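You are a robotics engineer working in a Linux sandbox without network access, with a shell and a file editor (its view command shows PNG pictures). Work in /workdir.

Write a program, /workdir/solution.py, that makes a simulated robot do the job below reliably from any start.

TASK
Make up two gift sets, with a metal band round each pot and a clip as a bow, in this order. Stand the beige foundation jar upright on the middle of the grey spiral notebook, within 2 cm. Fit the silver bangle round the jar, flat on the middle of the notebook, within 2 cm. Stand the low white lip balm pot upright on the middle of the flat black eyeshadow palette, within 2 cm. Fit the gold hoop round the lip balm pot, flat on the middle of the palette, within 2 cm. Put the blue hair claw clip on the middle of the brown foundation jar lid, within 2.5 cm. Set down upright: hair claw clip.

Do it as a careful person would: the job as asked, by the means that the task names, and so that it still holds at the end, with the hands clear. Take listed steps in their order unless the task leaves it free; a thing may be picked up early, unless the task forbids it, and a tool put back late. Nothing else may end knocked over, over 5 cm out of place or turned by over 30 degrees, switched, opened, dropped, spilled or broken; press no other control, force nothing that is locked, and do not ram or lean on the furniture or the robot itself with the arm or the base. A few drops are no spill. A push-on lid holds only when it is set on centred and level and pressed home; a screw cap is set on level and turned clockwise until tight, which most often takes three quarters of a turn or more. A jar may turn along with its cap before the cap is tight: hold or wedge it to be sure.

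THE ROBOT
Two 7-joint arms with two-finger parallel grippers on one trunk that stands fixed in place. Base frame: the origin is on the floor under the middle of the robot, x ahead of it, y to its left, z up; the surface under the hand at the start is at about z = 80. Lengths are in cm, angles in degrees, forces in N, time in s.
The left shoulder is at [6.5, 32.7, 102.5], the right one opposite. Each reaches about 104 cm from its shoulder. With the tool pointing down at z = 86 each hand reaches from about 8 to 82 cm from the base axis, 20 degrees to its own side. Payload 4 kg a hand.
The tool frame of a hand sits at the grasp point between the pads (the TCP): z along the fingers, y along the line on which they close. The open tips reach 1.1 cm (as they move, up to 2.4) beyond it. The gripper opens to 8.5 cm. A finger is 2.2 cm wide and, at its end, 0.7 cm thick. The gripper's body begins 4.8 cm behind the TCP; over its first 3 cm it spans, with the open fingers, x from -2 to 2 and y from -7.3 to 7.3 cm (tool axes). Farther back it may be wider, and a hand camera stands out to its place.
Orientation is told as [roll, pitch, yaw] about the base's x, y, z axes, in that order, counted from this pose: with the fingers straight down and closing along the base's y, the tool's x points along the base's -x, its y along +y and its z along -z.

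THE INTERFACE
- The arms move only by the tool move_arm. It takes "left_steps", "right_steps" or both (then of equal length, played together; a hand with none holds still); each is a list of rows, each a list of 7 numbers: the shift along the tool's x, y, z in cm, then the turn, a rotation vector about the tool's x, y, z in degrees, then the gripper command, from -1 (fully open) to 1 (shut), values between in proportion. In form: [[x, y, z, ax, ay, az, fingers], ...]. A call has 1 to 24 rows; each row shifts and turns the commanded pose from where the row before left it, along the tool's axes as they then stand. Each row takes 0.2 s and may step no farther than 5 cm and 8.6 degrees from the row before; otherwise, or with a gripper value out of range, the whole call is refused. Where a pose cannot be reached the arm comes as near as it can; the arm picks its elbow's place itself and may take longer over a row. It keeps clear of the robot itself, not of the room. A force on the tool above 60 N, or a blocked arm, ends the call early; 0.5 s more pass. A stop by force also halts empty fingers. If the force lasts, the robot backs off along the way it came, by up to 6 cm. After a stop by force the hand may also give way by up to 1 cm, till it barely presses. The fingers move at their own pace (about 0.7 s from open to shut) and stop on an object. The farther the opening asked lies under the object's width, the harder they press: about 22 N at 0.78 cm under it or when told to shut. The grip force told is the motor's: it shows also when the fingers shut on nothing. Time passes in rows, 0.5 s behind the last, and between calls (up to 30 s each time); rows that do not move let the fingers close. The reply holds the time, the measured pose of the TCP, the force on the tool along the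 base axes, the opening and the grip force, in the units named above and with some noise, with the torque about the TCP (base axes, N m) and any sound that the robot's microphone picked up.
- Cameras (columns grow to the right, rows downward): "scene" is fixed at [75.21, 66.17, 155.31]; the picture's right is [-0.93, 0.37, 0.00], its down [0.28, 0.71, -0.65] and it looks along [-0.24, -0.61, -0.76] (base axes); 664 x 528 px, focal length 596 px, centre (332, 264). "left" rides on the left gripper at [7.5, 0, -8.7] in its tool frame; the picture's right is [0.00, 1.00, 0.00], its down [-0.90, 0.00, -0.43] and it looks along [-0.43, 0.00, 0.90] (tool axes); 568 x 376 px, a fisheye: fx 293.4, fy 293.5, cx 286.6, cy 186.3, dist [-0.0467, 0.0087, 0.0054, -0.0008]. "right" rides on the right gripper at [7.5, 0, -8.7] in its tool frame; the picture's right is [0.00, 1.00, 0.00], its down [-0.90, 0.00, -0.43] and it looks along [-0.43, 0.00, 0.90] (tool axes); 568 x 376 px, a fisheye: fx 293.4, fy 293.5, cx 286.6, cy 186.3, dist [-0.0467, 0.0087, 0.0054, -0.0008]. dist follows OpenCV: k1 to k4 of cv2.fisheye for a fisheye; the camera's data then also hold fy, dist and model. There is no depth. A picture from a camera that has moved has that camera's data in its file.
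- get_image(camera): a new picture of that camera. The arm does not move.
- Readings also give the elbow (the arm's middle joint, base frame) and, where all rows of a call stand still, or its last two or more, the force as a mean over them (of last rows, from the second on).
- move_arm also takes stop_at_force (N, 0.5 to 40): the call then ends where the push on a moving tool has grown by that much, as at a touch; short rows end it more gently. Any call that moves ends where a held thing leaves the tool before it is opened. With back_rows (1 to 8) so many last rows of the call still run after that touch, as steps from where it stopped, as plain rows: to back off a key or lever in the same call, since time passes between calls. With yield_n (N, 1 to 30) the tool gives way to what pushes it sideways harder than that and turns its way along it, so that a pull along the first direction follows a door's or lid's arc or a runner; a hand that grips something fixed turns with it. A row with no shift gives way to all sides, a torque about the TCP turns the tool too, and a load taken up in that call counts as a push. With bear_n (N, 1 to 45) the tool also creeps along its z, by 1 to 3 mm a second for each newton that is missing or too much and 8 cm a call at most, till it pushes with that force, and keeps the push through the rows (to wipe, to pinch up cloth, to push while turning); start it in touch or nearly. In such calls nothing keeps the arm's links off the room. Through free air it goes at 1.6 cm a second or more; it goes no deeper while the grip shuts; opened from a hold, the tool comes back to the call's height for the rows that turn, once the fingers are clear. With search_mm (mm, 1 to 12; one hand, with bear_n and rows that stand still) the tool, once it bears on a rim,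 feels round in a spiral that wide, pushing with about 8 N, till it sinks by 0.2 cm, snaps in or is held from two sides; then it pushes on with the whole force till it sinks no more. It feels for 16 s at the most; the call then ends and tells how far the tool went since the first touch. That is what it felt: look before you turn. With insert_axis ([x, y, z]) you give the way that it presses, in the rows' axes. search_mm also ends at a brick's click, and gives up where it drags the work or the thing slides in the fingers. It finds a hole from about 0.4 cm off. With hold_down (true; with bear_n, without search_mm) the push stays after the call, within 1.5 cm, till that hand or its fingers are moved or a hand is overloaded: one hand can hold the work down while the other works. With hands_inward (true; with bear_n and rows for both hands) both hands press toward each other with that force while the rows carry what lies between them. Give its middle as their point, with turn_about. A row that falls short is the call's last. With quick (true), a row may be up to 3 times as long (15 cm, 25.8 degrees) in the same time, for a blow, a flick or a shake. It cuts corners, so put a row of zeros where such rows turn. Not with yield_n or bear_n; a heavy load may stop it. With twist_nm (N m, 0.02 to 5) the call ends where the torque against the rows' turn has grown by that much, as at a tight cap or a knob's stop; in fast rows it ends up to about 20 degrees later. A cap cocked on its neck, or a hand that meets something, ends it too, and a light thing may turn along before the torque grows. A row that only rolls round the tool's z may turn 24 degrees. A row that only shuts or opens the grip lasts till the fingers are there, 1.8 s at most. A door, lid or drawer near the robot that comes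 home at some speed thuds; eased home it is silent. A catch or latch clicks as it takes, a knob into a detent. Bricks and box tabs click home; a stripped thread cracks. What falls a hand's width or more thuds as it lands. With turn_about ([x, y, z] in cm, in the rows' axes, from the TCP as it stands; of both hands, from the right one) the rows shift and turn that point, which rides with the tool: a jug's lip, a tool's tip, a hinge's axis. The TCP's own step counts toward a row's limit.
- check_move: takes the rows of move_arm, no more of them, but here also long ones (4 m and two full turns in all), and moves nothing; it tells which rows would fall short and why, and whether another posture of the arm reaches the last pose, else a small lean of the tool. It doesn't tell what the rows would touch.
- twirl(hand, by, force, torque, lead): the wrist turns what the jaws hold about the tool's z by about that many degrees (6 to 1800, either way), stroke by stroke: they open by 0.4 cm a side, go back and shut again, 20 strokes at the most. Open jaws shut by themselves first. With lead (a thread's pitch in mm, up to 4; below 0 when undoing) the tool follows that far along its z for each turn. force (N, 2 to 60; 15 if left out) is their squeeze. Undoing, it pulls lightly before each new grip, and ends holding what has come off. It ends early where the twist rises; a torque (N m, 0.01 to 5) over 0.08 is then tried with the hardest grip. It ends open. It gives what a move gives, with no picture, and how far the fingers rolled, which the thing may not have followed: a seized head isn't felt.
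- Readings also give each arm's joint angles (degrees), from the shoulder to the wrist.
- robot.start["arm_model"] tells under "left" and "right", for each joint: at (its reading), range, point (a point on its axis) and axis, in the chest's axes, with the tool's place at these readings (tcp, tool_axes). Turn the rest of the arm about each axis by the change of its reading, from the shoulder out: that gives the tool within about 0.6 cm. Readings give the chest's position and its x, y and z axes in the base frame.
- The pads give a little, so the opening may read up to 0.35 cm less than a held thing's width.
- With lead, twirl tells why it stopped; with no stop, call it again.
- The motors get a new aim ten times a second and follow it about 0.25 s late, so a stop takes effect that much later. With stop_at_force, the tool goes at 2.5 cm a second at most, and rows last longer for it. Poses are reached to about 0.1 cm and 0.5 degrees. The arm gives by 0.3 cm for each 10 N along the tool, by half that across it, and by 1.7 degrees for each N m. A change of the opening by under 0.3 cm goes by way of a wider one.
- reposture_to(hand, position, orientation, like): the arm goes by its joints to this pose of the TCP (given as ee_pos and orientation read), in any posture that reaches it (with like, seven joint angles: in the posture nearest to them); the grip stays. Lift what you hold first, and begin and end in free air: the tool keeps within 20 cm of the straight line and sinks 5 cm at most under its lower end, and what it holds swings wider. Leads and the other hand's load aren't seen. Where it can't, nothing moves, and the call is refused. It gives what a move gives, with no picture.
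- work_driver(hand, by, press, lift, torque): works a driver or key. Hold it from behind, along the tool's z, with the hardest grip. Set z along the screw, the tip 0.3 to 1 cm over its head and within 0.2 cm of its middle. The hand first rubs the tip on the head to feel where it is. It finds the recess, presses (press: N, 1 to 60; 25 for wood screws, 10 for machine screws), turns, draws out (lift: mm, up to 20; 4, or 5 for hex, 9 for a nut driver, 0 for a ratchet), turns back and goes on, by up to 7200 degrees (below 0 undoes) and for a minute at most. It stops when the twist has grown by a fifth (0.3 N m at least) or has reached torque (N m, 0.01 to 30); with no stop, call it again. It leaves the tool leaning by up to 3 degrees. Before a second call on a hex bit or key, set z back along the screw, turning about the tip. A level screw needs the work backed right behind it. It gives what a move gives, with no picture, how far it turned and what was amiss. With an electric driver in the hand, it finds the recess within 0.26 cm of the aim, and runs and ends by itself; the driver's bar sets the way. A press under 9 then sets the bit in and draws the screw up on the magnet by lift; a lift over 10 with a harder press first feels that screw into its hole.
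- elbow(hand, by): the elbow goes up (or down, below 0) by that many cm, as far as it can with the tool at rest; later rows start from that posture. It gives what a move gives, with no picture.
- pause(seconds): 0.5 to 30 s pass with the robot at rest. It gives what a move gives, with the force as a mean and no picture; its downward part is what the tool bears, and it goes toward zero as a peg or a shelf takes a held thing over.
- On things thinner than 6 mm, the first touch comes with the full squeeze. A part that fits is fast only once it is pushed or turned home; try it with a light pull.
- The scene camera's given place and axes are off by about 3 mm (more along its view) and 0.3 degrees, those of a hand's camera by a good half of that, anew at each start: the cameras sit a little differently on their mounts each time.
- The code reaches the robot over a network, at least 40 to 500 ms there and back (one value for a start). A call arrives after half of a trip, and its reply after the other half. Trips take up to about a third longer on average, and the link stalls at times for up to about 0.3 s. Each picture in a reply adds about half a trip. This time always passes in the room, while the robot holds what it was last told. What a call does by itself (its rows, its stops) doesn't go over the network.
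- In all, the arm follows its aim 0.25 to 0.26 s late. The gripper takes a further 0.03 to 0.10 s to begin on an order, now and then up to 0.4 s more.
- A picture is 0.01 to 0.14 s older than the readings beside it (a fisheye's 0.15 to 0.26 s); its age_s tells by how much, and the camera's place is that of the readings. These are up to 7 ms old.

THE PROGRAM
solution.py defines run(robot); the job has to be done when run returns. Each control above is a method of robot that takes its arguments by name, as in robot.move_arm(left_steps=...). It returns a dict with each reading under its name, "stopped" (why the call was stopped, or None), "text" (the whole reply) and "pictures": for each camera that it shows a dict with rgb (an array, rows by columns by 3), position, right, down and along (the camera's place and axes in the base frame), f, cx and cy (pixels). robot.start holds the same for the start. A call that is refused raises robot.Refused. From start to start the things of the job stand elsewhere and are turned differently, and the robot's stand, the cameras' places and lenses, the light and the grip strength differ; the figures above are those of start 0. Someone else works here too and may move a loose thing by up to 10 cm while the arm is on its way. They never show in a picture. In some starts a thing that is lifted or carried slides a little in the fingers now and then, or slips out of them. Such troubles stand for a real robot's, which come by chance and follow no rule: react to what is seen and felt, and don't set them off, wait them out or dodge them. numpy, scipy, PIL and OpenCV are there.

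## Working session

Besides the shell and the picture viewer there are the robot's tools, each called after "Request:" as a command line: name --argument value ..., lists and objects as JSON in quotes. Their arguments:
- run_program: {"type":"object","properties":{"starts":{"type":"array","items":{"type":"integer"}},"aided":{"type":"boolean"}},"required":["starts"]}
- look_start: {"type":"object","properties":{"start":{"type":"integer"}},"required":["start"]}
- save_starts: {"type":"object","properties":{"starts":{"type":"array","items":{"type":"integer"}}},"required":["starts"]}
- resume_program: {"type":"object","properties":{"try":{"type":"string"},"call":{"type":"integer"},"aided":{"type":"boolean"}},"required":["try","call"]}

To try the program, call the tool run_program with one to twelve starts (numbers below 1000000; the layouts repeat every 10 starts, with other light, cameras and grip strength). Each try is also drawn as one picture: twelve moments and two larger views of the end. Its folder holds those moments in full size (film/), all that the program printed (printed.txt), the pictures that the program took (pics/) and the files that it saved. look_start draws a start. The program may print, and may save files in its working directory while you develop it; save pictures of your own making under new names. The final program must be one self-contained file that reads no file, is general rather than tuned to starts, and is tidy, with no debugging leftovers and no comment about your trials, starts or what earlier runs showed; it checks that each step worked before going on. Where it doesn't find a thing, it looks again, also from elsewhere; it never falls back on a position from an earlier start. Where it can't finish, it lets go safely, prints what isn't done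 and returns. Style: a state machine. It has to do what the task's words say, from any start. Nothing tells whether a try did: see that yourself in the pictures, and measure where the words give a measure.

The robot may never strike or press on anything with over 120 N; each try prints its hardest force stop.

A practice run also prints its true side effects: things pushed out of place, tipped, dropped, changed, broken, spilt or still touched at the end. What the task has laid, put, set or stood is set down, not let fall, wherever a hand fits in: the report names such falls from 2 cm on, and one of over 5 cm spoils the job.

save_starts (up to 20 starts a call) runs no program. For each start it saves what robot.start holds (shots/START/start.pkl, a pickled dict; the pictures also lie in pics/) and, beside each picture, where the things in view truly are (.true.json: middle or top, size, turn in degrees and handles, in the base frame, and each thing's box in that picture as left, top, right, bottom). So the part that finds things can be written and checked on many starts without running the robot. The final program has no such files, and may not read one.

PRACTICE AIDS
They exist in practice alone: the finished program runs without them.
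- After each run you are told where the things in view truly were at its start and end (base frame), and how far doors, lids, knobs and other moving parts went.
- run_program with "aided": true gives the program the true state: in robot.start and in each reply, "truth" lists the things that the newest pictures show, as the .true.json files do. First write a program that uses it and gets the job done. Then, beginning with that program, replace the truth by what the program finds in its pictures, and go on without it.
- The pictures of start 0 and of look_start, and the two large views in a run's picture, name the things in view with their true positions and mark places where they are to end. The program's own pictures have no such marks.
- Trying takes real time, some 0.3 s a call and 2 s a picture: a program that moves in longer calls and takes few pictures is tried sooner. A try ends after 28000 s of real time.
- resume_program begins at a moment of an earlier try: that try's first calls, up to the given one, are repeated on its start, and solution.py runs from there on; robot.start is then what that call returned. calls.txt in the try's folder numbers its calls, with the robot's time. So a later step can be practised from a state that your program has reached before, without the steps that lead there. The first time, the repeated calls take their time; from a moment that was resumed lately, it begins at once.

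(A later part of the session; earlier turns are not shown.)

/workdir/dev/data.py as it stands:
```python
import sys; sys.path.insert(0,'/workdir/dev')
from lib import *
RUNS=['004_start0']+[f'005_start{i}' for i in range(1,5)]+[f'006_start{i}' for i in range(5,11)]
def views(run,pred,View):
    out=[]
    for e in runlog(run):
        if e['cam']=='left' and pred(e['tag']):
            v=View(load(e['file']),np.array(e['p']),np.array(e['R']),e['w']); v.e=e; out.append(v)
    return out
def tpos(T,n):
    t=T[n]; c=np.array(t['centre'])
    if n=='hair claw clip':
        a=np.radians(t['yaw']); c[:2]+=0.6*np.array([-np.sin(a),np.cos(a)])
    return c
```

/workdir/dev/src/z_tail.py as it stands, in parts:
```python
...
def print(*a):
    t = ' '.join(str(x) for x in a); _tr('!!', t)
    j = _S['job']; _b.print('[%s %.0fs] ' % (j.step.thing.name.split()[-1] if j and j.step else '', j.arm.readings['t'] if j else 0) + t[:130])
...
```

Request:
run_program --starts '[80,81,82,83,84,85,86,87,88,89]' --aided true

```text
start 80: the program ran to its end; ended at 362 s after 180 calls; force stops 0; side effects: none; picture: runs/018_start80/film.png
truly, at the start (base frame, cm): foundation jar middle [73.5, 33.9, 82.8], turned -120.0 degrees; spiral notebook middle [48.5, -1.7, 80.7], turned -135.0 degrees; bangle middle [63.3, 7.4, 80.2], turned -65.0 degrees; lip balm pot middle [71.6, 29.3, 81.1], turned -125.0 degrees; eyeshadow palette middle [54.9, 15.9, 80.4], turned 67.0 degrees; hoop earring middle [72.7, 2.1, 80.2], turned -64.0 degrees; hair claw clip middle [66.5, 16.6, 81.6], turned -125.0 degrees; foundation jar lid middle [73.5, 33.9, 84.7], turned -120.0 degrees; notebook cover middle [49.2, -1.8, 81.0], turned to -0.0 degrees (shut 0.0, open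 180.0); perfume bottle cap middle [67.2, 24.4, 85.9], turned -120.0 degrees; eyeshadow palette lid middle [55.0, 15.9, 81.3], turned to -0.0 degrees (shut 0.0, open 120.0); perfume bottle middle [67.2, 24.4, 83.1], turned -120.0 degrees; hair cream tube middle [75.7, 24.4, 96.7], turned -117.0 degrees; lip balm pot lid middle [71.6, 29.3, 82.1], turned -125.0 degrees; hair claw clip middle [68.9, 20.1, 81.2], turned -147.0 degrees; hair claw jaw middle [67.6, 15.9, 81.4], turned to -0.0 degrees (shut 0.0, open 50.0)
truly, at the end (base frame, cm): foundation jar middle [49.3, -1.8, 83.9], turned -104.0 degrees; spiral notebook middle [48.5, -1.7, 80.7], turned -135.0 degrees; bangle middle [49.3, -1.8, 81.3], turned -64.0 degrees; lip balm pot middle [54.9, 16.0, 82.6], turned -124.0 degrees; eyeshadow palette middle [54.9, 15.9, 80.4], turned 67.0 degrees; hoop earring middle [54.9, 16.1, 81.7], turned -69.0 degrees; hair claw clip middle [49.2, -1.2, 88.7], turned 171.0 degrees; foundation jar lid middle [49.3, -1.8, 85.8], turned -104.0 degrees; lip balm pot lid middle [54.9, 16.0, 83.6], turned -124.0 degrees; eyeshadow palette lid middle [55.0, 15.9, 81.3], turned to -0.0 degrees (shut 0.0, open 120.0); perfume bottle cap middle [67.2, 24.4, 85.9], turned -120.0 degrees; perfume bottle middle [67.2, 24.4, 83.1], turned -120.0 degrees; hair cream tube middle [75.7, 24.4, 96.7], turned -117.0 degrees; hair claw jaw middle [48.9, -2.4, 88.5], turned to -0.0 degrees (shut 0.0, open 50.0); hair claw clip middle [68.9, 20.1, 81.2], turned -147.0 degrees; hair claw jaw middle [69.4, 19.2, 80.9], turned to -0.0 degrees (shut 0.0, open 50.0)
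truly, parts that move: notebook cover turns from 0 (shut) to 180 (open) degrees: -0 at the start, -0 to -0 on the way, -0 at the end; eyeshadow palette lid turns from 0 (shut) to 120 (open) degrees: -0 at the start, -0 to -0 on the way, -0 at the end; hair claw jaw turns from 0 (shut) to 50 (open) degrees: -0 at the start, -0 to -0 on the way, -0 at the end; hair claw jaw turns from 0 (shut) to 50 (open) degrees: -0 at the start, -0 to -0 on the way, -0 at the end; hair claw jaw turns from 0 (shut) to 50 (open) degrees: -0 at the start, -0 to -0 on the way, -0 at the end; hair claw jaw turns from 0 (shut) to 50 (open) degrees: -0 at the start, -0 to -0 on the way, -0 at the end; hair claw jaw turns from 0 (shut) to 50 (open) degrees: -0 at the start, -0 to -0 on the way, -0 at the end; trinket box lid turns from 0 (shut) to 110 (open) degrees: 21.8 at the start, 21.8 to 21.8 on the way, 21.8 at the end
[hoop 231s] Setback in APPROACH: the hoop is no longer where it was
[clip 362s] Both gift sets are made up.

start 81: the program ran to its end; ended at 352 s after 172 calls; force stops 0; side effects: none; picture: runs/018_start81/film.png
truly, at the start (base frame, cm): foundation jar middle [77.0, 37.4, 82.8], turned -120.0 degrees; spiral notebook middle [54.4, 1.8, 80.7], turned -139.0 degrees; bangle middle [82.3, 0.7, 80.2], turned 25.0 degrees; lip balm pot middle [75.1, 32.8, 81.1], turned -125.0 degrees; eyeshadow palette middle [59.0, 21.6, 80.4], turned -135.0 degrees; hoop earring middle [74.8, 9.9, 80.2], turned -29.0 degrees; hair claw clip middle [70.1, 20.1, 81.6], turned -125.0 degrees; foundation jar lid middle [77.0, 37.4, 84.7], turned -120.0 degrees; notebook cover middle [55.1, 1.6, 81.0], turned to -0.0 degrees (shut 0.0, open 180.0);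 eyeshadow palette lid middle [59.0, 21.6, 81.3], turned to -0.0 degrees (shut 0.0, open 120.0); perfume bottle cap middle [70.7, 28.0, 85.9], turned -120.0 degrees; perfume bottle middle [70.7, 28.0, 83.1], turned -120.0 degrees; hair cream tube middle [79.2, 27.9, 96.7], turned -117.0 degrees; lip balm pot lid middle [75.1, 32.8, 82.1], turned -125.0 degrees; hair claw clip middle [72.4, 23.6, 81.2], turned -147.0 degrees; hair claw jaw middle [71.1, 19.4, 81.4], turned to -0.0 degrees (shut 0.0, open 50.0)
truly, at the end (base frame, cm): foundation jar middle [55.1, 1.5, 83.9], turned -167.0 degrees; spiral notebook middle [54.4, 1.8, 80.7], turned -139.0 degrees; bangle middle [54.9, 1.5, 81.3], turned 2.0 degrees; lip balm pot middle [58.9, 21.5, 82.6], turned -127.0 degrees; eyeshadow palette middle [59.0, 21.6, 80.4], turned -135.0 degrees; hoop earring middle [59.0, 21.5, 81.7], turned -31.0 degrees; hair claw clip middle [55.0, 2.1, 88.7], turned 172.0 degrees; foundation jar lid middle [55.1, 1.5, 85.8], turned -167.0 degrees; lip balm pot lid middle [58.9, 21.5, 83.6], turned -127.0 degrees; eyeshadow palette lid middle [59.0, 21.6, 81.3], turned to -0.0 degrees (shut 0.0, open 120.0); perfume bottle cap middle [70.7, 28.0, 85.9], turned -120.0 degrees; hair claw jaw middle [54.8, 0.9, 88.5], turned to -0.0 degrees (shut 0.0, open 50.0); perfume bottle middle [70.7, 28.0, 83.1], turned -120.0 degrees; hair cream tube middle [79.2, 27.9, 96.7], turned -117.0 degrees; hair claw clip middle [72.4, 23.6, 81.2], turned -147.0 degrees; notebook cover middle [55.1, 1.6, 81.0], turned to -0.0 degrees (shut 0.0, open 180.0)
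truly, parts that move: notebook cover turns from 0 (shut) to 180 (open) degrees: -0 at the start, -0 to -0 on the way, -0 at the end; eyeshadow palette lid turns from 0 (shut) to 120 (open) degrees: -0 at the start, -0 to -0 on the way, -0 at the end; hair claw jaw turns from 0 (shut) to 50 (open) degrees: -0 at the start, -0 to -0 on the way, -0 at the end; hair claw jaw turns from 0 (shut) to 50 (open) degrees: -0 at the start, -0 to -0 on the way, -0 at the end; hair claw jaw turns from 0 (shut) to 50 (open) degrees: -0 at the start, -0 to -0 on the way, -0 at the end; hair claw jaw turns from 0 (shut) to 50 (open) degrees: -0 at the start, -0 to -0 on the way, -0 at the end; hair claw jaw turns from 0 (shut) to 50 (open) degrees: -0 at the start, -0 to -0 on the way, -0 at the end; trinket box lid turns from 0 (shut) to 110 (open) degrees: 21.8 at the start, 21.8 to 21.8 on the way, 21.8 at the end
[clip 351s] Both gift sets are made up.

start 82: the program ran to its end; ended at 356 s after 192 calls; force stops 0; side effects: none; picture: runs/018_start82/film.png
truly, at the start (base frame, cm): foundation jar middle [77.0, 30.3, 82.8], turned -120.0 degrees; spiral notebook middle [52.0, -5.2, 80.7], turned -135.0 degrees; bangle middle [71.0, 3.4, 80.2], turned 124.0 degrees; lip balm pot middle [75.1, 25.7, 81.1], turned -125.0 degrees; eyeshadow palette middle [57.6, 9.8, 80.4], turned -46.0 degrees; hoop earring middle [80.5, -0.9, 80.2], turned 22.0 degrees; hair claw clip middle [70.1, 13.1, 81.6], turned -125.0 degrees; foundation jar lid middle [77.0, 30.3, 84.7], turned -120.0 degrees; perfume bottle cap middle [70.7, 20.9, 85.9], turned -120.0 degrees; eyeshadow palette lid middle [57.6, 9.8, 81.3], turned to -0.0 degrees (shut 0.0, open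 120.0); perfume bottle middle [70.7, 20.9, 83.1], turned -120.0 degrees; hair cream tube middle [79.2, 20.8, 96.7], turned -117.0 degrees; notebook cover middle [52.7, -5.3, 81.0], turned to -0.0 degrees (shut 0.0, open 180.0); lip balm pot lid middle [75.1, 25.7, 82.1], turned -125.0 degrees; hair claw clip middle [72.4, 16.5, 81.2], turned -147.0 degrees; hair claw jaw middle [71.1, 12.3, 81.4], turned to -0.0 degrees (shut 0.0, open 50.0)
truly, at the end (base frame, cm): foundation jar middle [52.5, -5.3, 83.9], turned -105.0 degrees; spiral notebook middle [52.0, -5.2, 80.7], turned -135.0 degrees; bangle middle [52.6, -5.3, 81.3], turned 125.0 degrees; lip balm pot middle [57.7, 9.7, 82.6], turned -124.0 degrees; eyeshadow palette middle [57.6, 9.8, 80.4], turned -46.0 degrees; hoop earring middle [57.6, 9.8, 81.7], turned 5.0 degrees; hair claw clip middle [52.4, -4.6, 88.7], turned 171.0 degrees; foundation jar lid middle [52.5, -5.3, 85.8], turned -105.0 degrees; lip balm pot lid middle [57.7, 9.7, 83.6], turned -124.0 degrees; eyeshadow palette lid middle [57.6, 9.8, 81.3], turned to -0.0 degrees (shut 0.0, open 120.0); perfume bottle cap middle [70.7, 20.9, 85.9], turned -120.0 degrees; hair claw jaw middle [52.2, -5.8, 88.5], turned to -0.0 degrees (shut 0.0, open 50.0); perfume bottle middle [70.7, 20.9, 83.1], turned -120.0 degrees; hair cream tube middle [79.2, 20.8, 96.7], turned -117.0 degrees; hair claw clip middle [72.4, 16.5, 81.2], turned -147.0 degrees; notebook cover middle [52.7, -5.3, 81.0], turned to -0.0 degrees (shut 0.0, open 180.0)
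truly, parts that move: eyeshadow palette lid turns from 0 (shut) to 120 (open) degrees: -0 at the start, -0 to -0 on the way, -0 at the end; notebook cover turns from 0 (shut) to 180 (open) degrees: -0 at the start, -0 to -0 on the way, -0 at the end; hair claw jaw turns from 0 (shut) to 50 (open) degrees: -0 at the start, -0 to -0 on the way, -0 at the end; hair claw jaw turns from 0 (shut) to 50 (open) degrees: -0 at the start, -0 to -0 on the way, -0 at the end; hair claw jaw turns from 0 (shut) to 50 (open) degrees: -0 at the start, -0 to -0 on the way, -0 at the end; hair claw jaw turns from 0 (shut) to 50 (open) degrees: -0 at the start, -0 to -0 on the way, -0 at the end; trinket box lid turns from 0 (shut) to 110 (open) degrees: 21.8 at the start, 21.8 to 21.8 on the way, 21.8 at the end; hair claw jaw turns from 0 (shut) to 50 (open) degrees: -0 at the start, -0 to -0 on the way, -0 at the end
[hoop 226s] Setback in CARRY: stopped in row 7 (left hand): the held thing left the tool; the commanded pose is now the measured one
[clip 356s] Both gift sets are made up.

start 83: the program ran to its end; ended at 299 s after 163 calls; force stops 0; side effects: none; picture: runs/018_start83/film.png
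truly, at the start (base frame, cm): foundation jar middle [73.5, 33.9, 82.8], turned -120.0 degrees; spiral notebook middle [54.3, -7.5, 80.7], turned 48.0 degrees; bangle middle [60.5, 8.9, 80.2], turned 22.0 degrees; lip balm pot middle [71.6, 29.3, 81.1], turned -125.0 degrees; eyeshadow palette middle [55.5, 18.0, 80.4], turned -135.0 degrees; hoop earring middle [74.5, -0.4, 80.2], turned 15.0 degrees; hair claw clip middle [66.5, 16.6, 81.6], turned -125.0 degrees; foundation jar lid middle [73.5, 33.9, 84.7], turned -120.0 degrees; notebook cover middle [53.6, -7.4, 81.0], turned to -0.0 degrees (shut 0.0, open 180.0); eyeshadow palette lid middle [55.5, 18.1, 81.3], turned to -0.0 degrees (shut 0.0, open 120.0); hair claw jaw middle [67.6, 15.9, 81.4], turned to -0.0 degrees (shut 0.0, open 50.0)
truly, at the end (base frame, cm): foundation jar middle [53.0, -7.1, 83.9], turned -165.0 degrees; spiral notebook middle [54.3, -7.5, 80.7], turned 48.0 degrees; bangle middle [53.1, -7.1, 81.3], turned 20.0 degrees; lip balm pot middle [55.6, 18.1, 82.6], turned -127.0 degrees; eyeshadow palette middle [55.5, 18.0, 80.4], turned -135.0 degrees; hoop earring middle [55.6, 18.2, 81.7], turned -5.0 degrees; hair claw clip middle [53.0, -6.4, 88.7], turned 165.0 degrees; foundation jar lid middle [53.0, -7.1, 85.8], turned -165.0 degrees; lip balm pot lid middle [55.6, 18.1, 83.6], turned -127.0 degrees; eyeshadow palette lid middle [55.5, 18.1, 81.3], turned to -0.0 degrees (shut 0.0, open 120.0); perfume bottle cap middle [67.2, 24.4, 85.9], turned -120.0 degrees; perfume bottle middle [67.2, 24.4, 83.1], turned -120.0 degrees; hair cream tube middle [75.7, 24.4, 96.7], turned -117.0 degrees; hair claw jaw middle [52.7, -7.6, 88.5], turned to -0.0 degrees (shut 0.0,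 open 50.0); hair claw clip middle [68.9, 20.1, 81.2], turned -147.0 degrees; hair claw jaw middle [69.4, 19.2, 80.9], turned to -0.0 degrees (shut 0.0, open 50.0)
truly, parts that move: notebook cover turns from 0 (shut) to 180 (open) degrees: -0 at the start, -0 to -0 on the way, -0 at the end; eyeshadow palette lid turns from 0 (shut) to 120 (open) degrees: -0 at the start, -0 to -0 on the way, -0 at the end; hair claw jaw turns from 0 (shut) to 50 (open) degrees: -0 at the start, -0 to -0 on the way, -0 at the end; hair claw jaw turns from 0 (shut) to 50 (open) degrees: -0 at the start, -0 to -0 on the way, -0 at the end; hair claw jaw turns from 0 (shut) to 50 (open) degrees: -0 at the start, -0 to -0 on the way, -0 at the end; hair claw jaw turns from 0 (shut) to 50 (open) degrees: -0 at the start, -0 to -0 on the way, -0 at the end; hair claw jaw turns from 0 (shut) to 50 (open) degrees: -0 at the start, -0 to -0 on the way, -0 at the end; trinket box lid turns from 0 (shut) to 110 (open) degrees: 21.8 at the start, 21.8 to 21.8 on the way, 21.8 at the end
[clip 299s] Both gift sets are made up.

start 84: the program ran to its end; ended at 327 s after 161 calls; force stops 0; side effects: none; picture: runs/018_start84/film.png
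truly, at the start (base frame, cm): foundation jar middle [77.0, 30.3, 82.8], turned -120.0 degrees; spiral notebook middle [61.4, -14.3, 80.7], turned 132.0 degrees; bangle middle [65.8, 4.9, 80.2], turned -135.0 degrees; lip balm pot middle [75.1, 25.7, 81.1], turned -125.0 degrees; eyeshadow palette middle [61.1, 13.4, 80.4], turned -139.0 degrees; hoop earring middle [78.7, -1.8, 80.2], turned -32.0 degrees; hair claw clip middle [70.1, 13.1, 81.6], turned -125.0 degrees; foundation jar lid middle [77.0, 30.3, 84.7], turned -120.0 degrees; eyeshadow palette lid middle [61.1, 13.5, 81.3], turned to -0.0 degrees (shut 0.0, open 120.0); perfume bottle cap middle [70.7, 20.9, 85.9], turned -120.0 degrees; perfume bottle middle [70.7, 20.9, 83.1], turned -120.0 degrees; notebook cover middle [61.2, -15.0, 81.0], turned to -0.0 degrees (shut 0.0, open 180.0); hair cream tube middle [79.2, 20.8, 96.7], turned -117.0 degrees; lip balm pot lid middle [75.1, 25.7, 82.1], turned -125.0 degrees; hair claw clip middle [72.4, 16.5, 81.2], turned -147.0 degrees; hair claw jaw middle [71.1, 12.3, 81.4], turned to -0.0 degrees (shut 0.0, open 50.0)
truly, at the end (base frame, cm): foundation jar middle [61.9, -14.7, 83.9], turned -122.0 degrees; spiral notebook middle [61.4, -14.3, 80.7], turned 132.0 degrees; bangle middle [61.9, -14.7, 81.3], turned -136.0 degrees; lip balm pot middle [61.2, 13.5, 82.6], turned -126.0 degrees; eyeshadow palette middle [61.1, 13.4, 80.4], turned -139.0 degrees; hoop earring middle [61.1, 13.8, 81.7], turned -33.0 degrees; hair claw clip middle [61.5, -13.9, 88.7], turned 169.0 degrees; foundation jar lid middle [61.9, -14.7, 85.8], turned -122.0 degrees; lip balm pot lid middle [61.2, 13.5, 83.6], turned -126.0 degrees; eyeshadow palette lid middle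 [61.1, 13.4, 81.3], turned to -0.0 degrees (shut 0.0, open 120.0); perfume bottle cap middle [70.7, 20.9, 85.9], turned -120.0 degrees; perfume bottle middle [70.7, 20.9, 83.1], turned -120.0 degrees; hair claw jaw middle [61.2, -15.2, 88.5], turned to -0.0 degrees (shut 0.0, open 50.0); hair cream tube middle [79.2, 20.8, 96.7], turned -117.0 degrees; hair claw clip middle [72.4, 16.5, 81.2], turned -147.0 degrees; hair claw jaw middle [73.0, 15.6, 80.9], turned to -0.0 degrees (shut 0.0, open 50.0)
truly, parts that move: eyeshadow palette lid turns from 0 (shut) to 120 (open) degrees: -0 at the start, -0 to -0 on the way, -0 at the end; notebook cover turns from 0 (shut) to 180 (open) degrees: -0 at the start, -0 to -0 on the way, -0 at the end; hair claw jaw turns from 0 (shut) to 50 (open) degrees: -0 at the start, -0 to -0 on the way, -0 at the end; hair claw jaw turns from 0 (shut) to 50 (open) degrees: -0 at the start, -0 to -0 on the way, -0 at the end; hair claw jaw turns from 0 (shut) to 50 (open) degrees: -0 at the start, -0 to -0 on the way, -0 at the end; hair claw jaw turns from 0 (shut) to 50 (open) degrees: -0 at the start, -0 to -0 on the way, -0 at the end; trinket box lid turns from 0 (shut) to 110 (open) degrees: 21.8 at the start, 21.8 to 21.8 on the way, 21.8 at the end; hair cream tube flip lid turns from 0 (shut) to 150 (open) degrees: -0 at the start, -0 to -0 on the way, -0 at the end
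[clip 327s] Both gift sets are made up.

start 85: the program ran to its end; ended at 362 s after 196 calls; force stops 0; side effects: none; picture: runs/018_start85/film.png
truly, at the start (base frame, cm): foundation jar middle [73.5, 33.9, 82.8], turned -120.0 degrees; spiral notebook middle [48.5, -1.7, 80.7], turned -135.0 degrees; bangle middle [60.6, 7.4, 80.2], turned 61.0 degrees; lip balm pot middle [71.6, 29.3, 81.1], turned -125.0 degrees; eyeshadow palette middle [55.5, 18.0, 80.4], turned -135.0 degrees; hoop earring middle [74.6, -4.9, 80.2], turned -166.0 degrees; hair claw clip middle [66.5, 16.6, 81.6], turned -125.0 degrees; foundation jar lid middle [73.5, 33.9, 84.7], turned -120.0 degrees; eyeshadow palette lid middle [55.5, 18.1, 81.3], turned to -0.0 degrees (shut 0.0, open 120.0); notebook cover middle [49.2, -1.8, 81.0], turned to -0.0 degrees (shut 0.0, open 180.0); perfume bottle cap middle [67.2, 24.4, 85.9], turned -120.0 degrees; perfume bottle middle [67.2, 24.4, 83.1], turned -120.0 degrees; hair cream tube middle [75.7, 24.4, 96.7], turned -117.0 degrees; lip balm pot lid middle [71.6, 29.3, 82.1], turned -125.0 degrees; hair claw clip middle [68.9, 20.1, 81.2], turned -147.0 degrees; hair claw jaw middle [67.6, 15.9, 81.4], turned to -0.0 degrees (shut 0.0, open 50.0)
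truly, at the end (base frame, cm): foundation jar middle [49.1, -1.9, 83.9], turned -105.0 degrees; spiral notebook middle [48.5, -1.7, 80.7], turned -135.0 degrees; bangle middle [49.0, -2.0, 81.3], turned 65.0 degrees; lip balm pot middle [55.7, 18.0, 82.6], turned -126.0 degrees; eyeshadow palette middle [55.5, 18.0, 80.4], turned -135.0 degrees; hoop earring middle [55.6, 17.9, 81.7], turned 167.0 degrees; hair claw clip middle [49.1, -1.1, 88.7], turned 165.0 degrees; foundation jar lid middle [49.1, -1.9, 85.8], turned -105.0 degrees; lip balm pot lid middle [55.7, 18.0, 83.6], turned -126.0 degrees; eyeshadow palette lid middle [55.5, 18.0, 81.3], turned to -0.0 degrees (shut 0.0, open 120.0); perfume bottle cap middle [67.2, 24.4, 85.9], turned -120.0 degrees; perfume bottle middle [67.2, 24.4, 83.1], turned -120.0 degrees; hair cream tube middle [75.7, 24.4, 96.7], turned -117.0 degrees; hair claw jaw middle [48.7, -2.4, 88.5], turned to -0.0 degrees (shut 0.0, open 50.0); hair claw clip middle [68.9, 20.1, 81.2], turned -147.0 degrees; hair claw jaw middle [69.4, 19.2, 80.9], turned to -0.0 degrees (shut 0.0, open 50.0)
truly, parts that move: eyeshadow palette lid turns from 0 (shut) to 120 (open) degrees: -0 at the start, -0 to -0 on the way, -0 at the end; notebook cover turns from 0 (shut) to 180 (open) degrees: -0 at the start, -0 to -0 on the way, -0 at the end; hair claw jaw turns from 0 (shut) to 50 (open) degrees: -0 at the start, -0 to -0 on the way, -0 at the end; hair claw jaw turns from 0 (shut) to 50 (open) degrees: -0 at the start, -0 to -0 on the way, -0 at the end; hair claw jaw turns from 0 (shut) to 50 (open) degrees: -0 at the start, -0 to -0 on the way, -0 at the end; hair claw jaw turns from 0 (shut) to 50 (open) degrees: -0 at the start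, -0 to -0 on the way, -0 at the end; trinket box lid turns from 0 (shut) to 110 (open) degrees: 21.8 at the start, 21.8 to 21.8 on the way, 21.8 at the end; hair cream tube flip lid turns from 0 (shut) to 150 (open) degrees: -0 at the start, -0 to -0 on the way, -0 at the end
[clip 290s] Setback in CARRY: the hair claw clip has slid in the fingers
[clip 362s] Both gift sets are made up.

start 86: the program ran to its end; ended at 320 s after 166 calls; force stops 0; side effects: none; picture: runs/018_start86/film.png
truly, at the start (base frame, cm): foundation jar middle [69.9, 37.4, 82.8], turned -120.0 degrees; spiral notebook middle [54.1, -8.6, 80.7], turned 50.0 degrees; bangle middle [64.3, 10.1, 80.2], turned -8.0 degrees; lip balm pot middle [68.0, 32.8, 81.1], turned -125.0 degrees; eyeshadow palette middle [51.8, 18.7, 80.4], turned -49.0 degrees; hoop earring middle [74.5, 0.6, 80.2], turned 141.0 degrees; hair claw clip middle [63.0, 20.2, 81.6], turned -125.0 degrees; foundation jar lid middle [69.9, 37.4, 84.7], turned -120.0 degrees; notebook cover middle [53.3, -8.5, 81.0], turned to -0.0 degrees (shut 0.0, open 180.0); perfume bottle cap middle [63.6, 28.0, 85.9], turned -120.0 degrees; eyeshadow palette lid middle [51.7, 18.7, 81.3], turned to -0.0 degrees (shut 0.0, open 120.0); hair cream tube middle [72.1, 27.9, 96.7], turned -117.0 degrees; perfume bottle middle [63.6, 28.0, 83.1], turned -120.0 degrees; lip balm pot lid middle [68.0, 32.8, 82.1], turned -125.0 degrees; hair claw clip middle [65.4, 23.6, 81.2], turned -147.0 degrees; hair claw jaw middle [64.0, 19.4, 81.4], turned to -0.0 degrees (shut 0.0, open 50.0)
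truly, at the end (base frame, cm): foundation jar middle [53.4, -8.4, 83.9], turned -166.0 degrees; spiral notebook middle [54.1, -8.6, 80.7], turned 50.0 degrees; bangle middle [53.5, -8.4, 81.3], turned -6.0 degrees; lip balm pot middle [51.8, 18.6, 82.6], turned -127.0 degrees; eyeshadow palette middle [51.8, 18.7, 80.4], turned -49.0 degrees; hoop earring middle [51.8, 18.6, 81.7], turned 139.0 degrees; hair claw clip middle [53.7, -7.8, 88.7], turned 164.0 degrees; foundation jar lid middle [53.4, -8.4, 85.8], turned -166.0 degrees; lip balm pot lid middle [51.8, 18.6, 83.6], turned -127.0 degrees; eyeshadow palette lid middle [51.7, 18.7, 81.3], turned to -0.0 degrees (shut 0.0, open 120.0); perfume bottle cap middle [63.6, 28.0, 85.9], turned -120.0 degrees; hair cream tube middle [72.1, 27.9, 96.7], turned -117.0 degrees; perfume bottle middle [63.6, 28.0, 83.1], turned -120.0 degrees; hair claw clip middle [65.4, 23.6, 81.2], turned -147.0 degrees; hair claw jaw middle [65.9, 22.7, 80.9], turned to -0.0 degrees (shut 0.0, open 50.0); lipstick cap middle [70.3, 22.5, 85.0], turned -115.0 degrees
truly, parts that move: notebook cover turns from 0 (shut) to 180 (open) degrees: -0 at the start, -0 to -0 on the way, -0 at the end; eyeshadow palette lid turns from 0 (shut) to 120 (open) degrees: -0 at the start, -0 to -0 on the way, -0 at the end; hair claw jaw turns from 0 (shut) to 50 (open) degrees: -0 at the start, -0 to -0 on the way, -0 at the end; hair claw jaw turns from 0 (shut) to 50 (open) degrees: -0 at the start, -0 to -0 on the way, -0 at the end; hair claw jaw turns from 0 (shut) to 50 (open) degrees: -0 at the start, -0 to -0 on the way, -0 at the end; hair claw jaw turns from 0 (shut) to 50 (open) degrees: -0 at the start, -0 to -0 on the way, -0 at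 the end; hair claw jaw turns from 0 (shut) to 50 (open) degrees: -0 at the start, -0 to -0 on the way, -0 at the end; trinket box lid turns from 0 (shut) to 110 (open) degrees: 21.8 at the start, 21.8 to 21.8 on the way, 21.8 at the end
[clip 320s] Both gift sets are made up.

start 87: the program ran to its end; ended at 337 s after 164 calls; force stops 0; side effects: none; picture: runs/018_start87/film.png
truly, at the start (base frame, cm): foundation jar middle [77.0, 37.4, 82.8], turned -120.0 degrees; spiral notebook middle [52.0, 1.9, 80.7], turned -135.0 degrees; bangle middle [76.9, -2.6, 80.2], turned 167.0 degrees; lip balm pot middle [75.1, 32.8, 81.1], turned -125.0 degrees; eyeshadow palette middle [59.3, 19.8, 80.4], turned 35.0 degrees; hoop earring middle [66.5, 12.5, 80.2], turned 96.0 degrees; hair claw clip middle [70.1, 20.1, 81.6], turned -125.0 degrees; foundation jar lid middle [77.0, 37.4, 84.7], turned -120.0 degrees; notebook cover middle [52.7, 1.7, 81.0], turned to -0.0 degrees (shut 0.0, open 180.0); eyeshadow palette lid middle [59.3, 19.8, 81.3], turned to -0.0 degrees (shut 0.0, open 120.0); perfume bottle cap middle [70.7, 28.0, 85.9], turned -120.0 degrees; perfume bottle middle [70.7, 28.0, 83.1], turned -120.0 degrees; hair cream tube middle [79.2, 27.9, 96.7], turned -117.0 degrees; lip balm pot lid middle [75.1, 32.8, 82.1], turned -125.0 degrees; hair claw clip middle [72.4, 23.6, 81.2], turned -147.0 degrees; hair claw jaw middle [71.1, 19.4, 81.4], turned to -0.0 degrees (shut 0.0, open 50.0)
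truly, at the end (base frame, cm): foundation jar middle [52.8, 1.7, 83.9], turned -174.0 degrees; spiral notebook middle [52.0, 1.9, 80.7], turned -135.0 degrees; bangle middle [53.0, 1.5, 81.3], turned 163.0 degrees; lip balm pot middle [59.5, 19.9, 82.6], turned -124.0 degrees; eyeshadow palette middle [59.3, 19.8, 80.4], turned 35.0 degrees; hoop earring middle [59.5, 19.8, 81.7], turned 97.0 degrees; hair claw clip middle [52.9, 2.4, 88.7], turned 172.0 degrees; foundation jar lid middle [52.8, 1.7, 85.8], turned -174.0 degrees; lip balm pot lid middle [59.5, 19.9, 83.6], turned -124.0 degrees; eyeshadow palette lid middle [59.3, 19.8, 81.3], turned to -0.0 degrees (shut 0.0, open 120.0); perfume bottle cap middle [70.7, 28.0, 85.9], turned -120.0 degrees; hair claw jaw middle [52.6, 1.1, 88.5], turned to -0.0 degrees (shut 0.0, open 50.0); perfume bottle middle [70.7, 28.0, 83.1], turned -120.0 degrees; hair cream tube middle [79.2, 27.9, 96.7], turned -117.0 degrees; notebook cover middle [52.7, 1.7, 81.0], turned to -0.0 degrees (shut 0.0, open 180.0); hair claw clip middle [72.4, 23.6, 81.2], turned -147.0 degrees
truly, parts that move: notebook cover turns from 0 (shut) to 180 (open) degrees: -0 at the start, -0 to -0 on the way, -0 at the end; eyeshadow palette lid turns from 0 (shut) to 120 (open) degrees: -0 at the start, -0 to -0 on the way, -0 at the end; hair claw jaw turns from 0 (shut) to 50 (open) degrees: -0 at the start, -0 to -0 on the way, -0 at the end; hair claw jaw turns from 0 (shut) to 50 (open) degrees: -0 at the start, -0 to -0 on the way, -0 at the end; hair claw jaw turns from 0 (shut) to 50 (open) degrees: -0 at the start, -0 to -0 on the way, -0 at the end; hair claw jaw turns from 0 (shut) to 50 (open) degrees: -0 at the start, -0 to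 -0 on the way, -0 at the end; hair claw jaw turns from 0 (shut) to 50 (open) degrees: -0 at the start, -0 to -0 on the way, -0 at the end; trinket box lid turns from 0 (shut) to 110 (open) degrees: 21.8 at the start, 21.8 to 21.8 on the way, 21.8 at the end
[clip 337s] Both gift sets are made up.

start 88: the program ran to its end; ended at 356 s after 165 calls; force stops 0; side effects: none; picture: runs/018_start88/film.png
truly, at the start (base frame, cm): foundation jar middle [73.5, 33.9, 82.8], turned -120.0 degrees; spiral notebook middle [48.5, -1.7, 80.7], turned -135.0 degrees; bangle middle [69.7, -7.1, 80.2], turned -26.0 degrees; eyeshadow palette middle [55.5, 18.0, 80.4], turned -135.0 degrees; hoop earring middle [77.3, -0.8, 80.2], turned -175.0 degrees; hair claw clip middle [66.5, 16.6, 81.6], turned -125.0 degrees; foundation jar lid middle [73.5, 33.9, 84.7], turned -120.0 degrees; notebook cover middle [49.2, -1.8, 81.0], turned to -0.0 degrees (shut 0.0, open 180.0); eyeshadow palette lid middle [55.5, 18.1, 81.3], turned to -0.0 degrees (shut 0.0, open 120.0)
truly, at the end (base frame, cm): foundation jar middle [49.3, -2.1, 83.9], turned -104.0 degrees; spiral notebook middle [48.5, -1.7, 80.7], turned -135.0 degrees; bangle middle [49.3, -2.2, 81.3], turned -60.0 degrees; lip balm pot middle [55.5, 18.0, 82.6], turned -125.0 degrees; eyeshadow palette middle [55.5, 18.0, 80.4], turned -135.0 degrees; hoop earring middle [55.5, 17.9, 81.7], turned -141.0 degrees; hair claw clip middle [49.2, -1.6, 88.7], turned 172.0 degrees; foundation jar lid middle [49.3, -2.1, 85.8], turned -104.0 degrees; lip balm pot lid middle [55.5, 18.0, 83.6], turned -125.0 degrees; eyeshadow palette lid middle [55.5, 18.1, 81.3], turned to -0.0 degrees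 (shut 0.0, open 120.0); perfume bottle cap middle [67.2, 24.4, 85.9], turned -120.0 degrees; perfume bottle middle [67.2, 24.4, 83.1], turned -120.0 degrees; hair cream tube middle [75.7, 24.4, 96.7], turned -117.0 degrees; hair claw jaw middle [48.9, -2.8, 88.5], turned to -0.0 degrees (shut 0.0, open 50.0); hair claw clip middle [68.9, 20.1, 81.2], turned -147.0 degrees; hair claw jaw middle [69.4, 19.2, 80.9], turned to -0.0 degrees (shut 0.0, open 50.0)
truly, parts that move: notebook cover turns from 0 (shut) to 180 (open) degrees: -0 at the start, -0 to -0 on the way, -0 at the end; eyeshadow palette lid turns from 0 (shut) to 120 (open) degrees: -0 at the start, -0 to -0 on the way, -0 at the end; hair claw jaw turns from 0 (shut) to 50 (open) degrees: -0 at the start, -0 to -0 on the way, -0 at the end; hair claw jaw turns from 0 (shut) to 50 (open) degrees: -0 at the start, -0 to -0 on the way, -0 at the end; hair claw jaw turns from 0 (shut) to 50 (open) degrees: -0 at the start, -0 to -0 on the way, -0 at the end; hair claw jaw turns from 0 (shut) to 50 (open) degrees: -0 at the start, -0 to -0 on the way, -0 at the end; hair claw jaw turns from 0 (shut) to 50 (open) degrees: -0 at the start, -0 to -0 on the way, -0 at the end; trinket box lid turns from 0 (shut) to 110 (open) degrees: 21.8 at the start, 21.8 to 21.8 on the way, 21.8 at the end
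[clip 356s] Both gift sets are made up.

start 89: the program ran to its end; ended at 557 s after 231 calls; force stops 0; side effects: none; picture: runs/018_start89/film.png
truly, at the start (base frame, cm): foundation jar middle [73.5, 33.9, 82.8], turned -120.0 degrees; spiral notebook middle [56.8, -9.9, 80.7], turned 131.0 degrees; bangle middle [66.7, 5.5, 80.2], turned 53.0 degrees; lip balm pot middle [71.6, 29.3, 81.1], turned -125.0 degrees; eyeshadow palette middle [55.5, 18.0, 80.4], turned -135.0 degrees; hoop earring middle [75.6, -2.6, 80.2], turned 5.0 degrees; hair claw clip middle [66.5, 16.6, 81.6], turned -125.0 degrees; foundation jar lid middle [73.5, 33.9, 84.7], turned -120.0 degrees; notebook cover middle [56.6, -10.6, 81.0], turned to -0.0 degrees (shut 0.0, open 180.0); eyeshadow palette lid middle [55.5, 18.1, 81.3], turned to -0.0 degrees (shut 0.0, open 120.0); perfume bottle cap middle [67.2, 24.4, 85.9], turned -120.0 degrees; hair cream tube middle [75.7, 24.4, 96.7], turned -117.0 degrees; perfume bottle middle [67.2, 24.4, 83.1], turned -120.0 degrees; lip balm pot lid middle [71.6, 29.3, 82.1], turned -125.0 degrees; hair claw jaw middle [67.6, 15.9, 81.4], turned to -0.0 degrees (shut 0.0, open 50.0); hair claw clip middle [68.9, 20.1, 81.2], turned -147.0 degrees
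truly, at the end (base frame, cm): foundation jar middle [56.7, -10.8, 83.9], turned -162.0 degrees; spiral notebook middle [56.8, -9.9, 80.7], turned 131.0 degrees; bangle middle [56.8, -10.8, 81.3], turned 55.0 degrees; lip balm pot middle [55.5, 17.9, 82.6], turned -125.0 degrees; eyeshadow palette middle [55.5, 18.0, 80.4], turned -135.0 degrees; hoop earring middle [84.8, -0.3, 80.2], turned 2.0 degrees; hair claw clip middle [56.8, -10.2, 88.7], turned 165.0 degrees; foundation jar lid middle [56.7, -10.8, 85.8], turned -162.0 degrees; lip balm pot lid middle [55.5, 17.9, 83.6], turned -125.0 degrees; eyeshadow palette lid middle [55.5, 18.1, 81.3], turned to -0.0 degrees (shut 0.0, open 120.0); perfume bottle cap middle [67.2, 24.4, 85.9], turned -120.0 degrees; perfume bottle middle [67.2, 24.4, 83.1], turned -120.0 degrees; hair cream tube middle [75.7, 24.4, 96.7], turned -117.0 degrees; hair claw jaw middle [56.4, -11.4, 88.5], turned to -0.0 degrees (shut 0.0, open 50.0); hair claw clip middle [68.9, 20.1, 81.2], turned -147.0 degrees; hair claw jaw middle [69.4, 19.2, 80.9], turned to -0.0 degrees (shut 0.0, open 50.0)
truly, parts that move: notebook cover turns from 0 (shut) to 180 (open) degrees: -0 at the start, -0 to -0 on the way, -0 at the end; eyeshadow palette lid turns from 0 (shut) to 120 (open) degrees: -0 at the start, -0 to -0 on the way, -0 at the end; hair claw jaw turns from 0 (shut) to 50 (open) degrees: -0 at the start, -0 to -0 on the way, -0 at the end; hair claw jaw turns from 0 (shut) to 50 (open) degrees: -0 at the start, -0 to -0 on the way, -0 at the end; hair claw jaw turns from 0 (shut) to 50 (open) degrees: -0 at the start, -0 to -0 on the way, -0 at the end; hair claw jaw turns from 0 (shut) to 50 (open) degrees: -0 at the start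, -0 to -0 on the way, -0 at the end; hair claw jaw turns from 0 (shut) to 50 (open) degrees: -0 at the start, -0 to -0 on the way, -0 at the end; trinket box lid turns from 0 (shut) to 110 (open) degrees: 21.8 at the start, 21.8 to 21.8 on the way, 21.8 at the end
[hoop 263s] Setback in APPROACH: the hoop is no longer where it was
[hoop 288s] Setback in APPROACH: the hand has no room to grip the hoop
[hoop 322s] Setback in APPROACH: the hand has no room to grip the hoop
[hoop 354s] Setback in APPROACH: the hand has no room to grip the hoop
[hoop 387s] Setback in APPROACH: the hand has no room to grip the hoop
[hoop 419s] Setback in APPROACH: the hand has no room to grip the hoop
[hoop 451s] Setback in APPROACH: the hand has no room to grip the hoop
[hoop 484s] Setback in APPROACH: the hand has no room to grip the hoop
[clip 557s] Not done: fit the hoop round the lip balm pot.
```

```bash
cd /workdir/dev; cat tr.sh; ./tr.sh 018_start89 235 325 170 | grep -v "  mv" | head -60; python3 t19.py 018 | tail -20
```

```text
#!/bin/bash
# tr.sh RUN T0 T1 : compact trace between robot times
awk -v a=$2 -v b=$3 '{ if (match($0,/ t [0-9.]+/)) t=substr($0,RSTART+3,RLENGTH-3)+0; if (t>=a && t<=b) print }' /workdir/runs/$1/trace.txt | grep -v "CHOOSE" | sed -E 's/ q \[[^]]*\]//; s/ err \[[^]]*\] F/ F/; s/ cpu [0-9]+//; s/\{.stop_at_force.: 3\}/s3/; s/stopped in row ([0-9]+) .left hand.:/STOP\1/' | cut -c1-${4:-135}
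== CHECK lip balm pot t 238.6
  pic 20
  see lip balm pot OK 1.02 [55.54, 17.96, 81.5] yaw -1 lean 0 err [0.04, 0.06] tilt 0 yaw -125.0 z [81.5, 83.7]
  see eyeshadow palette OK 0.73 [55.59, 18.03, 80.0] yaw 45 lean 0 err [0.09, 0.03] tilt 0 yaw -135.0 z [80.0, 80.9]
== FIND hoop t 245.3
  pic 21
  see hoop OK 0.63 [75.55, -2.49, 80.0] yaw 0 lean 0 err [-0.05, 0.11] tilt 0 yaw 5.0 z [80.0, 80.3]
== APPROACH hoop t 256.3
  grasp hoop [75.49, -2.44, 81.87] h-39 t25 cost 0.58 yaw 6
  pic 22
!! Setback in APPROACH: the hoop is no longer where it was
== RECOVER hoop t 262.6
== FIND hoop t 266.8
  pic 23
  pic 24
  pic 25
  see hoop OK 0.76 [84.73, -0.19, 80.0] yaw 0 lean 0 err [-0.07, 0.11] tilt 0 yaw 2.0 z [80.0, 80.3]
== APPROACH hoop t 288.0
  grasp hoop [84.17, 0.0, 81.9] h-19 t40 cost 17.57 yaw 116
!! Setback in APPROACH: the hand has no room to grip the hoop
== RECOVER hoop t 288.0
== FIND hoop t 301.9
  pic 26
  pic 27
  pic 28
  see hoop OK 0.74 [84.66, -0.24, 80.0] yaw 0 lean 0 err [-0.14, 0.06] tilt 0 yaw 2.0 z [80.0, 80.3]
== APPROACH hoop t 322.0
  grasp hoop [84.08, -0.11, 81.9] h-13 t40 cost 14.62 yaw 2
!! Setback in APPROACH: the hand has no room to grip the hoop
== RECOVER hoop t 322.0
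[[  32.    2. -105.  -37.  -16.  -51.   36.  -98.    1.  -93.]
 [  36.   25. -104.  -29.  -13.  -38.   42.  -68.   15.  -79.]
 [  41.   26.  -95.  -23.   22.  -27.   45.  -43.   21.  -71.]
 [  56.   45.  -23.   19.   42.   -4.   80.  -12.   45.   28.]
 [  67.   76.   75.   55.   64.   27.  112.   17.   76.  114.]
 [  68.   83.   78.   78.   68.   53.  124.   30.   82.  124.]
 [  70.   87.   82.   85.   71.   63.  130.   53.   88.  145.]]
```

View /workdir/runs/018_start89/film.png

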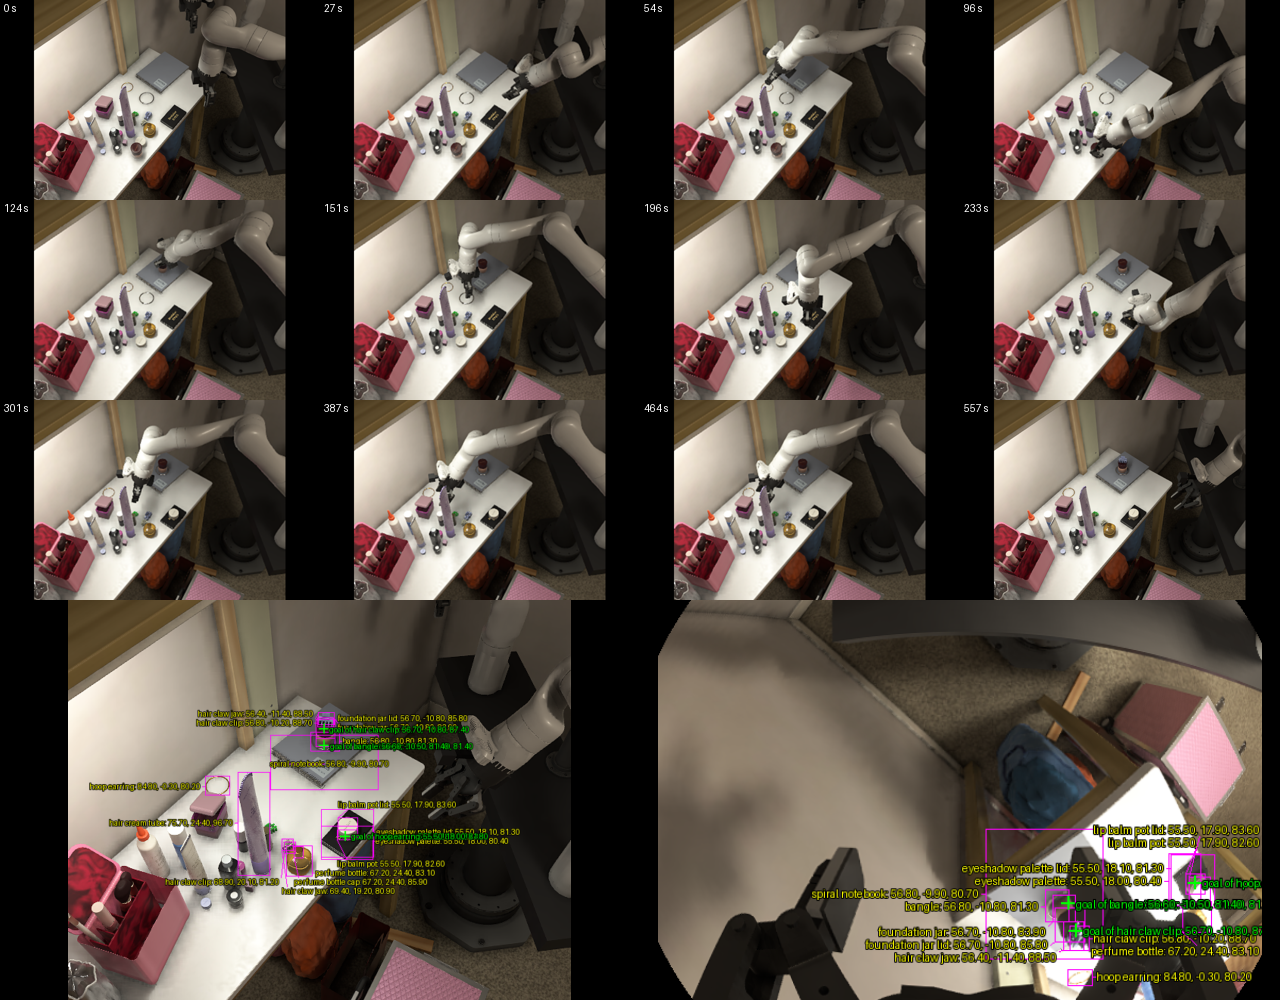

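```bash
cd /workdir/dev; ls ../runs/018_start89 | head; ls ../runs/018_start89/pics | head -3; cat t17.py; cat t21.py | head -50; cat crop.py
```

```text
calls.txt
film
film.png
heights.npy
log.json
pics
printed.txt
solution.py
trace.txt
000_left.json
000_left.png
000_right.json
# survey check: every thing found by the whole-table search, with its score and error
from h import *
from multiprocessing import Pool
import os
def one(r):
    L,V,W,mk=world_of(r); T=L[7]['truth']; centre=np.mean([v.origin for v in V],0)+12*toward(W.table.heading); out=[]
    for th in THINGS:
        ok=W.search(th,V[:6] if th.form=='mat' else V,centre,42)
        out.append('%s %.2f e%.1f'%(th.name.split()[-1],W.places[th].score,apart(W.places[th].foot,true_xy(T,th))) if ok else th.name+' NO')
    return r+' '+' | '.join(out)
if __name__=='__main__':
    for l in Pool(2).imap(one,[os.path.basename(d) for p in sys.argv[1:] for d in sorted(glob.glob('/workdir/runs/%s*'%p))]): print(l,flush=True)
from t14 import *
from multiprocessing import Pool
def one(a):
    r,name,ks=a; th=[t for t in THINGS if t.name==name][0]
    L,W,mk=world_at(r,ks[0]); t=truth_in(L,ks,th); V=[mk(k) for k in ks]
    if t is None or th.name not in L[ks[0]]['places'] or len(ks)<3: return r+' '+name+' skipped'
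    c=np.array(L[ks[0]]['places'][th.name][0]); tc=np.array(t['centre'])
    got=[]; f=sol.fit_rim
    def g(*a): p=f(*a); got.append(p); return p
    acc=[]; W.accept=lambda th,p,l:acc.append(p)
    W.search(th,V,c,14)
    sol.fit_rim=g; t0=time.time(); (W.search_band if th.form=="band" else W.search_astride)(th,V,c,14); sol.fit_rim=f; del W.accept
    hh={'foundation jar':2.8,'lip balm pot':1.1}.get(name,th.looks.face)
    d=lambda p:'%.2f %s t%.0f'%(p.score,np.round(p.foot+p.up*hh-tc,1).tolist(),np.degrees(np.arccos(p.up[2])))
    got.sort(key=lambda p:-p.score*(0.93 if p.leans else 1))
    return '%s %s %s true %d | flat %s || '%(r[2:],ks[0],name[-4:],t['tilt'],d(acc[0]))+' | '.join(map(d,got[:2]))+' %.0fs'%(time.time()-t0)
if __name__=='__main__':
    A=[(r,th.name,ks) for p in sys.argv[2:] for r,th,ks in cases(p) if th.form==sys.argv[1]]
    for l in Pool(2).imap(one,A): print(l,flush=True)
# crop.py RUN:name:k,k,k ...  crops round the true place of a thing
from t14 import *
ims=[]
for a in sys.argv[1:]:
    r,n,ks=a.split(':'); ks=[int(k) for k in ks.split(',')]; L=runlog(r); th=[t for t in THINGS if n in t.name][0]
    for k in ks:
        t=truth_in(L,[k]+ks,th); v=view_of(L[k]); c=np.array(t['centre']); p=v.pixel(c); rgb=np.asarray(load(L[k]['file'])['rgb'])
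        s=int(min(300,14*v.focal[0]/np.linalg.norm(v.origin-c)))
        ims.append(cv2.resize(cv2.getRectSubPix(rgb,(s,s),(float(p[0]),float(p[1]))),(300,300),interpolation=cv2.INTER_CUBIC))
while len(ims)%4: ims.append(0*ims[0])
Image.fromarray(np.vstack([np.hstack(ims[i:i+4]) for i in range(0,len(ims),4)])).save('/workdir/v/a.png')
```

```bash
cd /workdir/dev; cat h.py; cat t14.py | head -40; cat > t22.py <<'EOF'
from t14 import *
import matplotlib
EOF
python3 -c "import matplotlib; print(matplotlib.__version__)"
```

```text
import sys,time; sys.path.insert(0,'/workdir/dev')
from lib import load, runlog, Image, json, glob, pickle
from data import RUNS, tpos
from sol import *
import sol
NAMES={'hoop':'hoop earring'}
def tname(th): return NAMES.get(th.name,th.name)
def stance_of(p,R):
    R=np.array(R); return Stance(np.array(p),bearing(np.cross(UP,R[:,1])),np.degrees(np.arctan2(R[2,0],-R[2,2])))
def view_of(e,cast=None):
    v=View(load(e['file']),stance_of(e['p'],e['R']),e["w"],cast); v.e=e; return v
def true_xy(T,th):
    if th is NOTEBOOK and 'notebook cover' in T: return np.array(T['notebook cover']['centre'])
    return tpos(T,tname(th))
def show(H,marks=(),scale=3):
    im=cv2.applyColorMap(np.clip(np.sqrt(np.maximum(H-80,0)/45)*255,0,255).astype(np.uint8),cv2.COLORMAP_TURBO)[...,::-1]
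    im=np.ascontiguousarray(cv2.resize(im,None,fx=scale,fy=scale,interpolation=cv2.INTER_NEAREST))
    for P,col in marks:
        for q in np.atleast_2d(P):
            i,j=((q[:2]-GRID[0,0,:2])/CELL+0.5)*scale; cv2.circle(im,(int(j),int(i)),0,col,-1)
    return im[::-1,::-1][40*scale:205*scale,65*scale:255*scale]
def survey(run):
    log=[e for e in runlog(run) if e['cam']=='left']
    V=[view_of(e) for e in log if e['tag']=='home' or e['tag'].startswith('survey')]
    t0=Table(V[:1]); off=camera_offset(V[:6])
    for v in V: v.correct(off)
    t=Table(V[:6]); W=World(t)
    for v in V: W.carve(v)
    return log,V,t0,t,W,off
def world_of(run):
    """Replays the survey of a run of the real program."""
    L=runlog(run); n=[i for i,e in enumerate(L) if e['tag'] in('prepare','survey')]
    V=[view_of(L[i]) for i in n[:-2]]; cast=np.median([v.cast for v in V],0); off=np.array(L[n[-1]]['off'])
    def mk(i):
        v=view_of(L[i],cast); v.correct(off); return v
    for v in V: v.correct(off)
    t=Table(V); W=World(t); V+=[mk(i) for i in n[-2:]]
    for v in V: W.carve(v)
    return L,V,W,mk
from h import *
import re,os,pickle
def cases(prefix):
    for d in sorted(glob.glob('/workdir/runs/%s*'%prefix)):
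        r=os.path.basename(d); L=runlog(r); lines=open(d+'/trace.txt').read().split('\n')
        for i,l in enumerate(lines):
            if 'DROP' not in l: continue
            name=l.split('DROP ')[1].split(' d ')[0]
            k=next((int(x.split()[1]) for x in lines[i:] if x.startswith('  pic')),None)
            if k is None: continue
            ks=[k]
            while ks[-1]+1<len(L) and L[ks[-1]+1]['tag'] in('find '+name,'approach '+name) and len(ks)<3: ks.append(ks[-1]+1)
            yield r,[t for t in THINGS if t.name==name][0],ks
def truth_in(L,ks,th):
    for k in ks:
        s=[s for s in L[k]['seen'] if s['name']==tname(th) and not(th is CLIP and max(s['size'])<4)]
        if s: return s[0]
_W={}
def world_at(r,k):
    if r not in _W: _W.clear(); _W[r]=world_of(r)
    L,V,W,mk=_W[r]; W.places={}
    for kk in (8,k):
        for n,(f,y) in L[kk]['places'].items(): W.note([t for t in THINGS if t.name==n][0],Place(np.array(f),y))
    return L,W,mk
if __name__=='__main__':
  ims=[]
  for r,th,ks in cases(sys.argv[1]):
    if th.form!='band' or r.endswith('40') and ks[0]!=36: continue
    L,W,mk=world_at(r,ks[0]); t=truth_in(L,ks,th); V=W.unhidden(th,[mk(k) for k in ks[:2]]); c=np.array(L[ks[0]]['places'][th.name][0])
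    t0=time.time()
    flat=max((locate(th,V,at_height(c,z),14,a) for z,a in W.seats(th)),key=lambda p:p.score)
    lean=max(W.leaning_places(th,V,c,14),key=lambda p:p.score,default=flat)
    tc=np.array(t['centre']); e=lambda p:np.round(p.foot+p.up*th.looks.face-tc,1).tolist()
    print(r[-2:],ks,th.name,'true tilt',min(t['tilt'],180-t['tilt']),'| flat %.2f'%flat.score,e(flat),'| lean %.2f'%lean.score,e(lean),'tilt %.0f'%np.degrees(np.arccos(lean.up[2])),'%.0fs'%(time.time()-t0),flush=True)Traceback (most recent call last):
  File "<string>", line 1, in <module>
    import matplotlib; print(matplotlib.__version__)
    ^^^^^^^^^^^^^^^^^
ModuleNotFoundError: No module named 'matplotlib'
```

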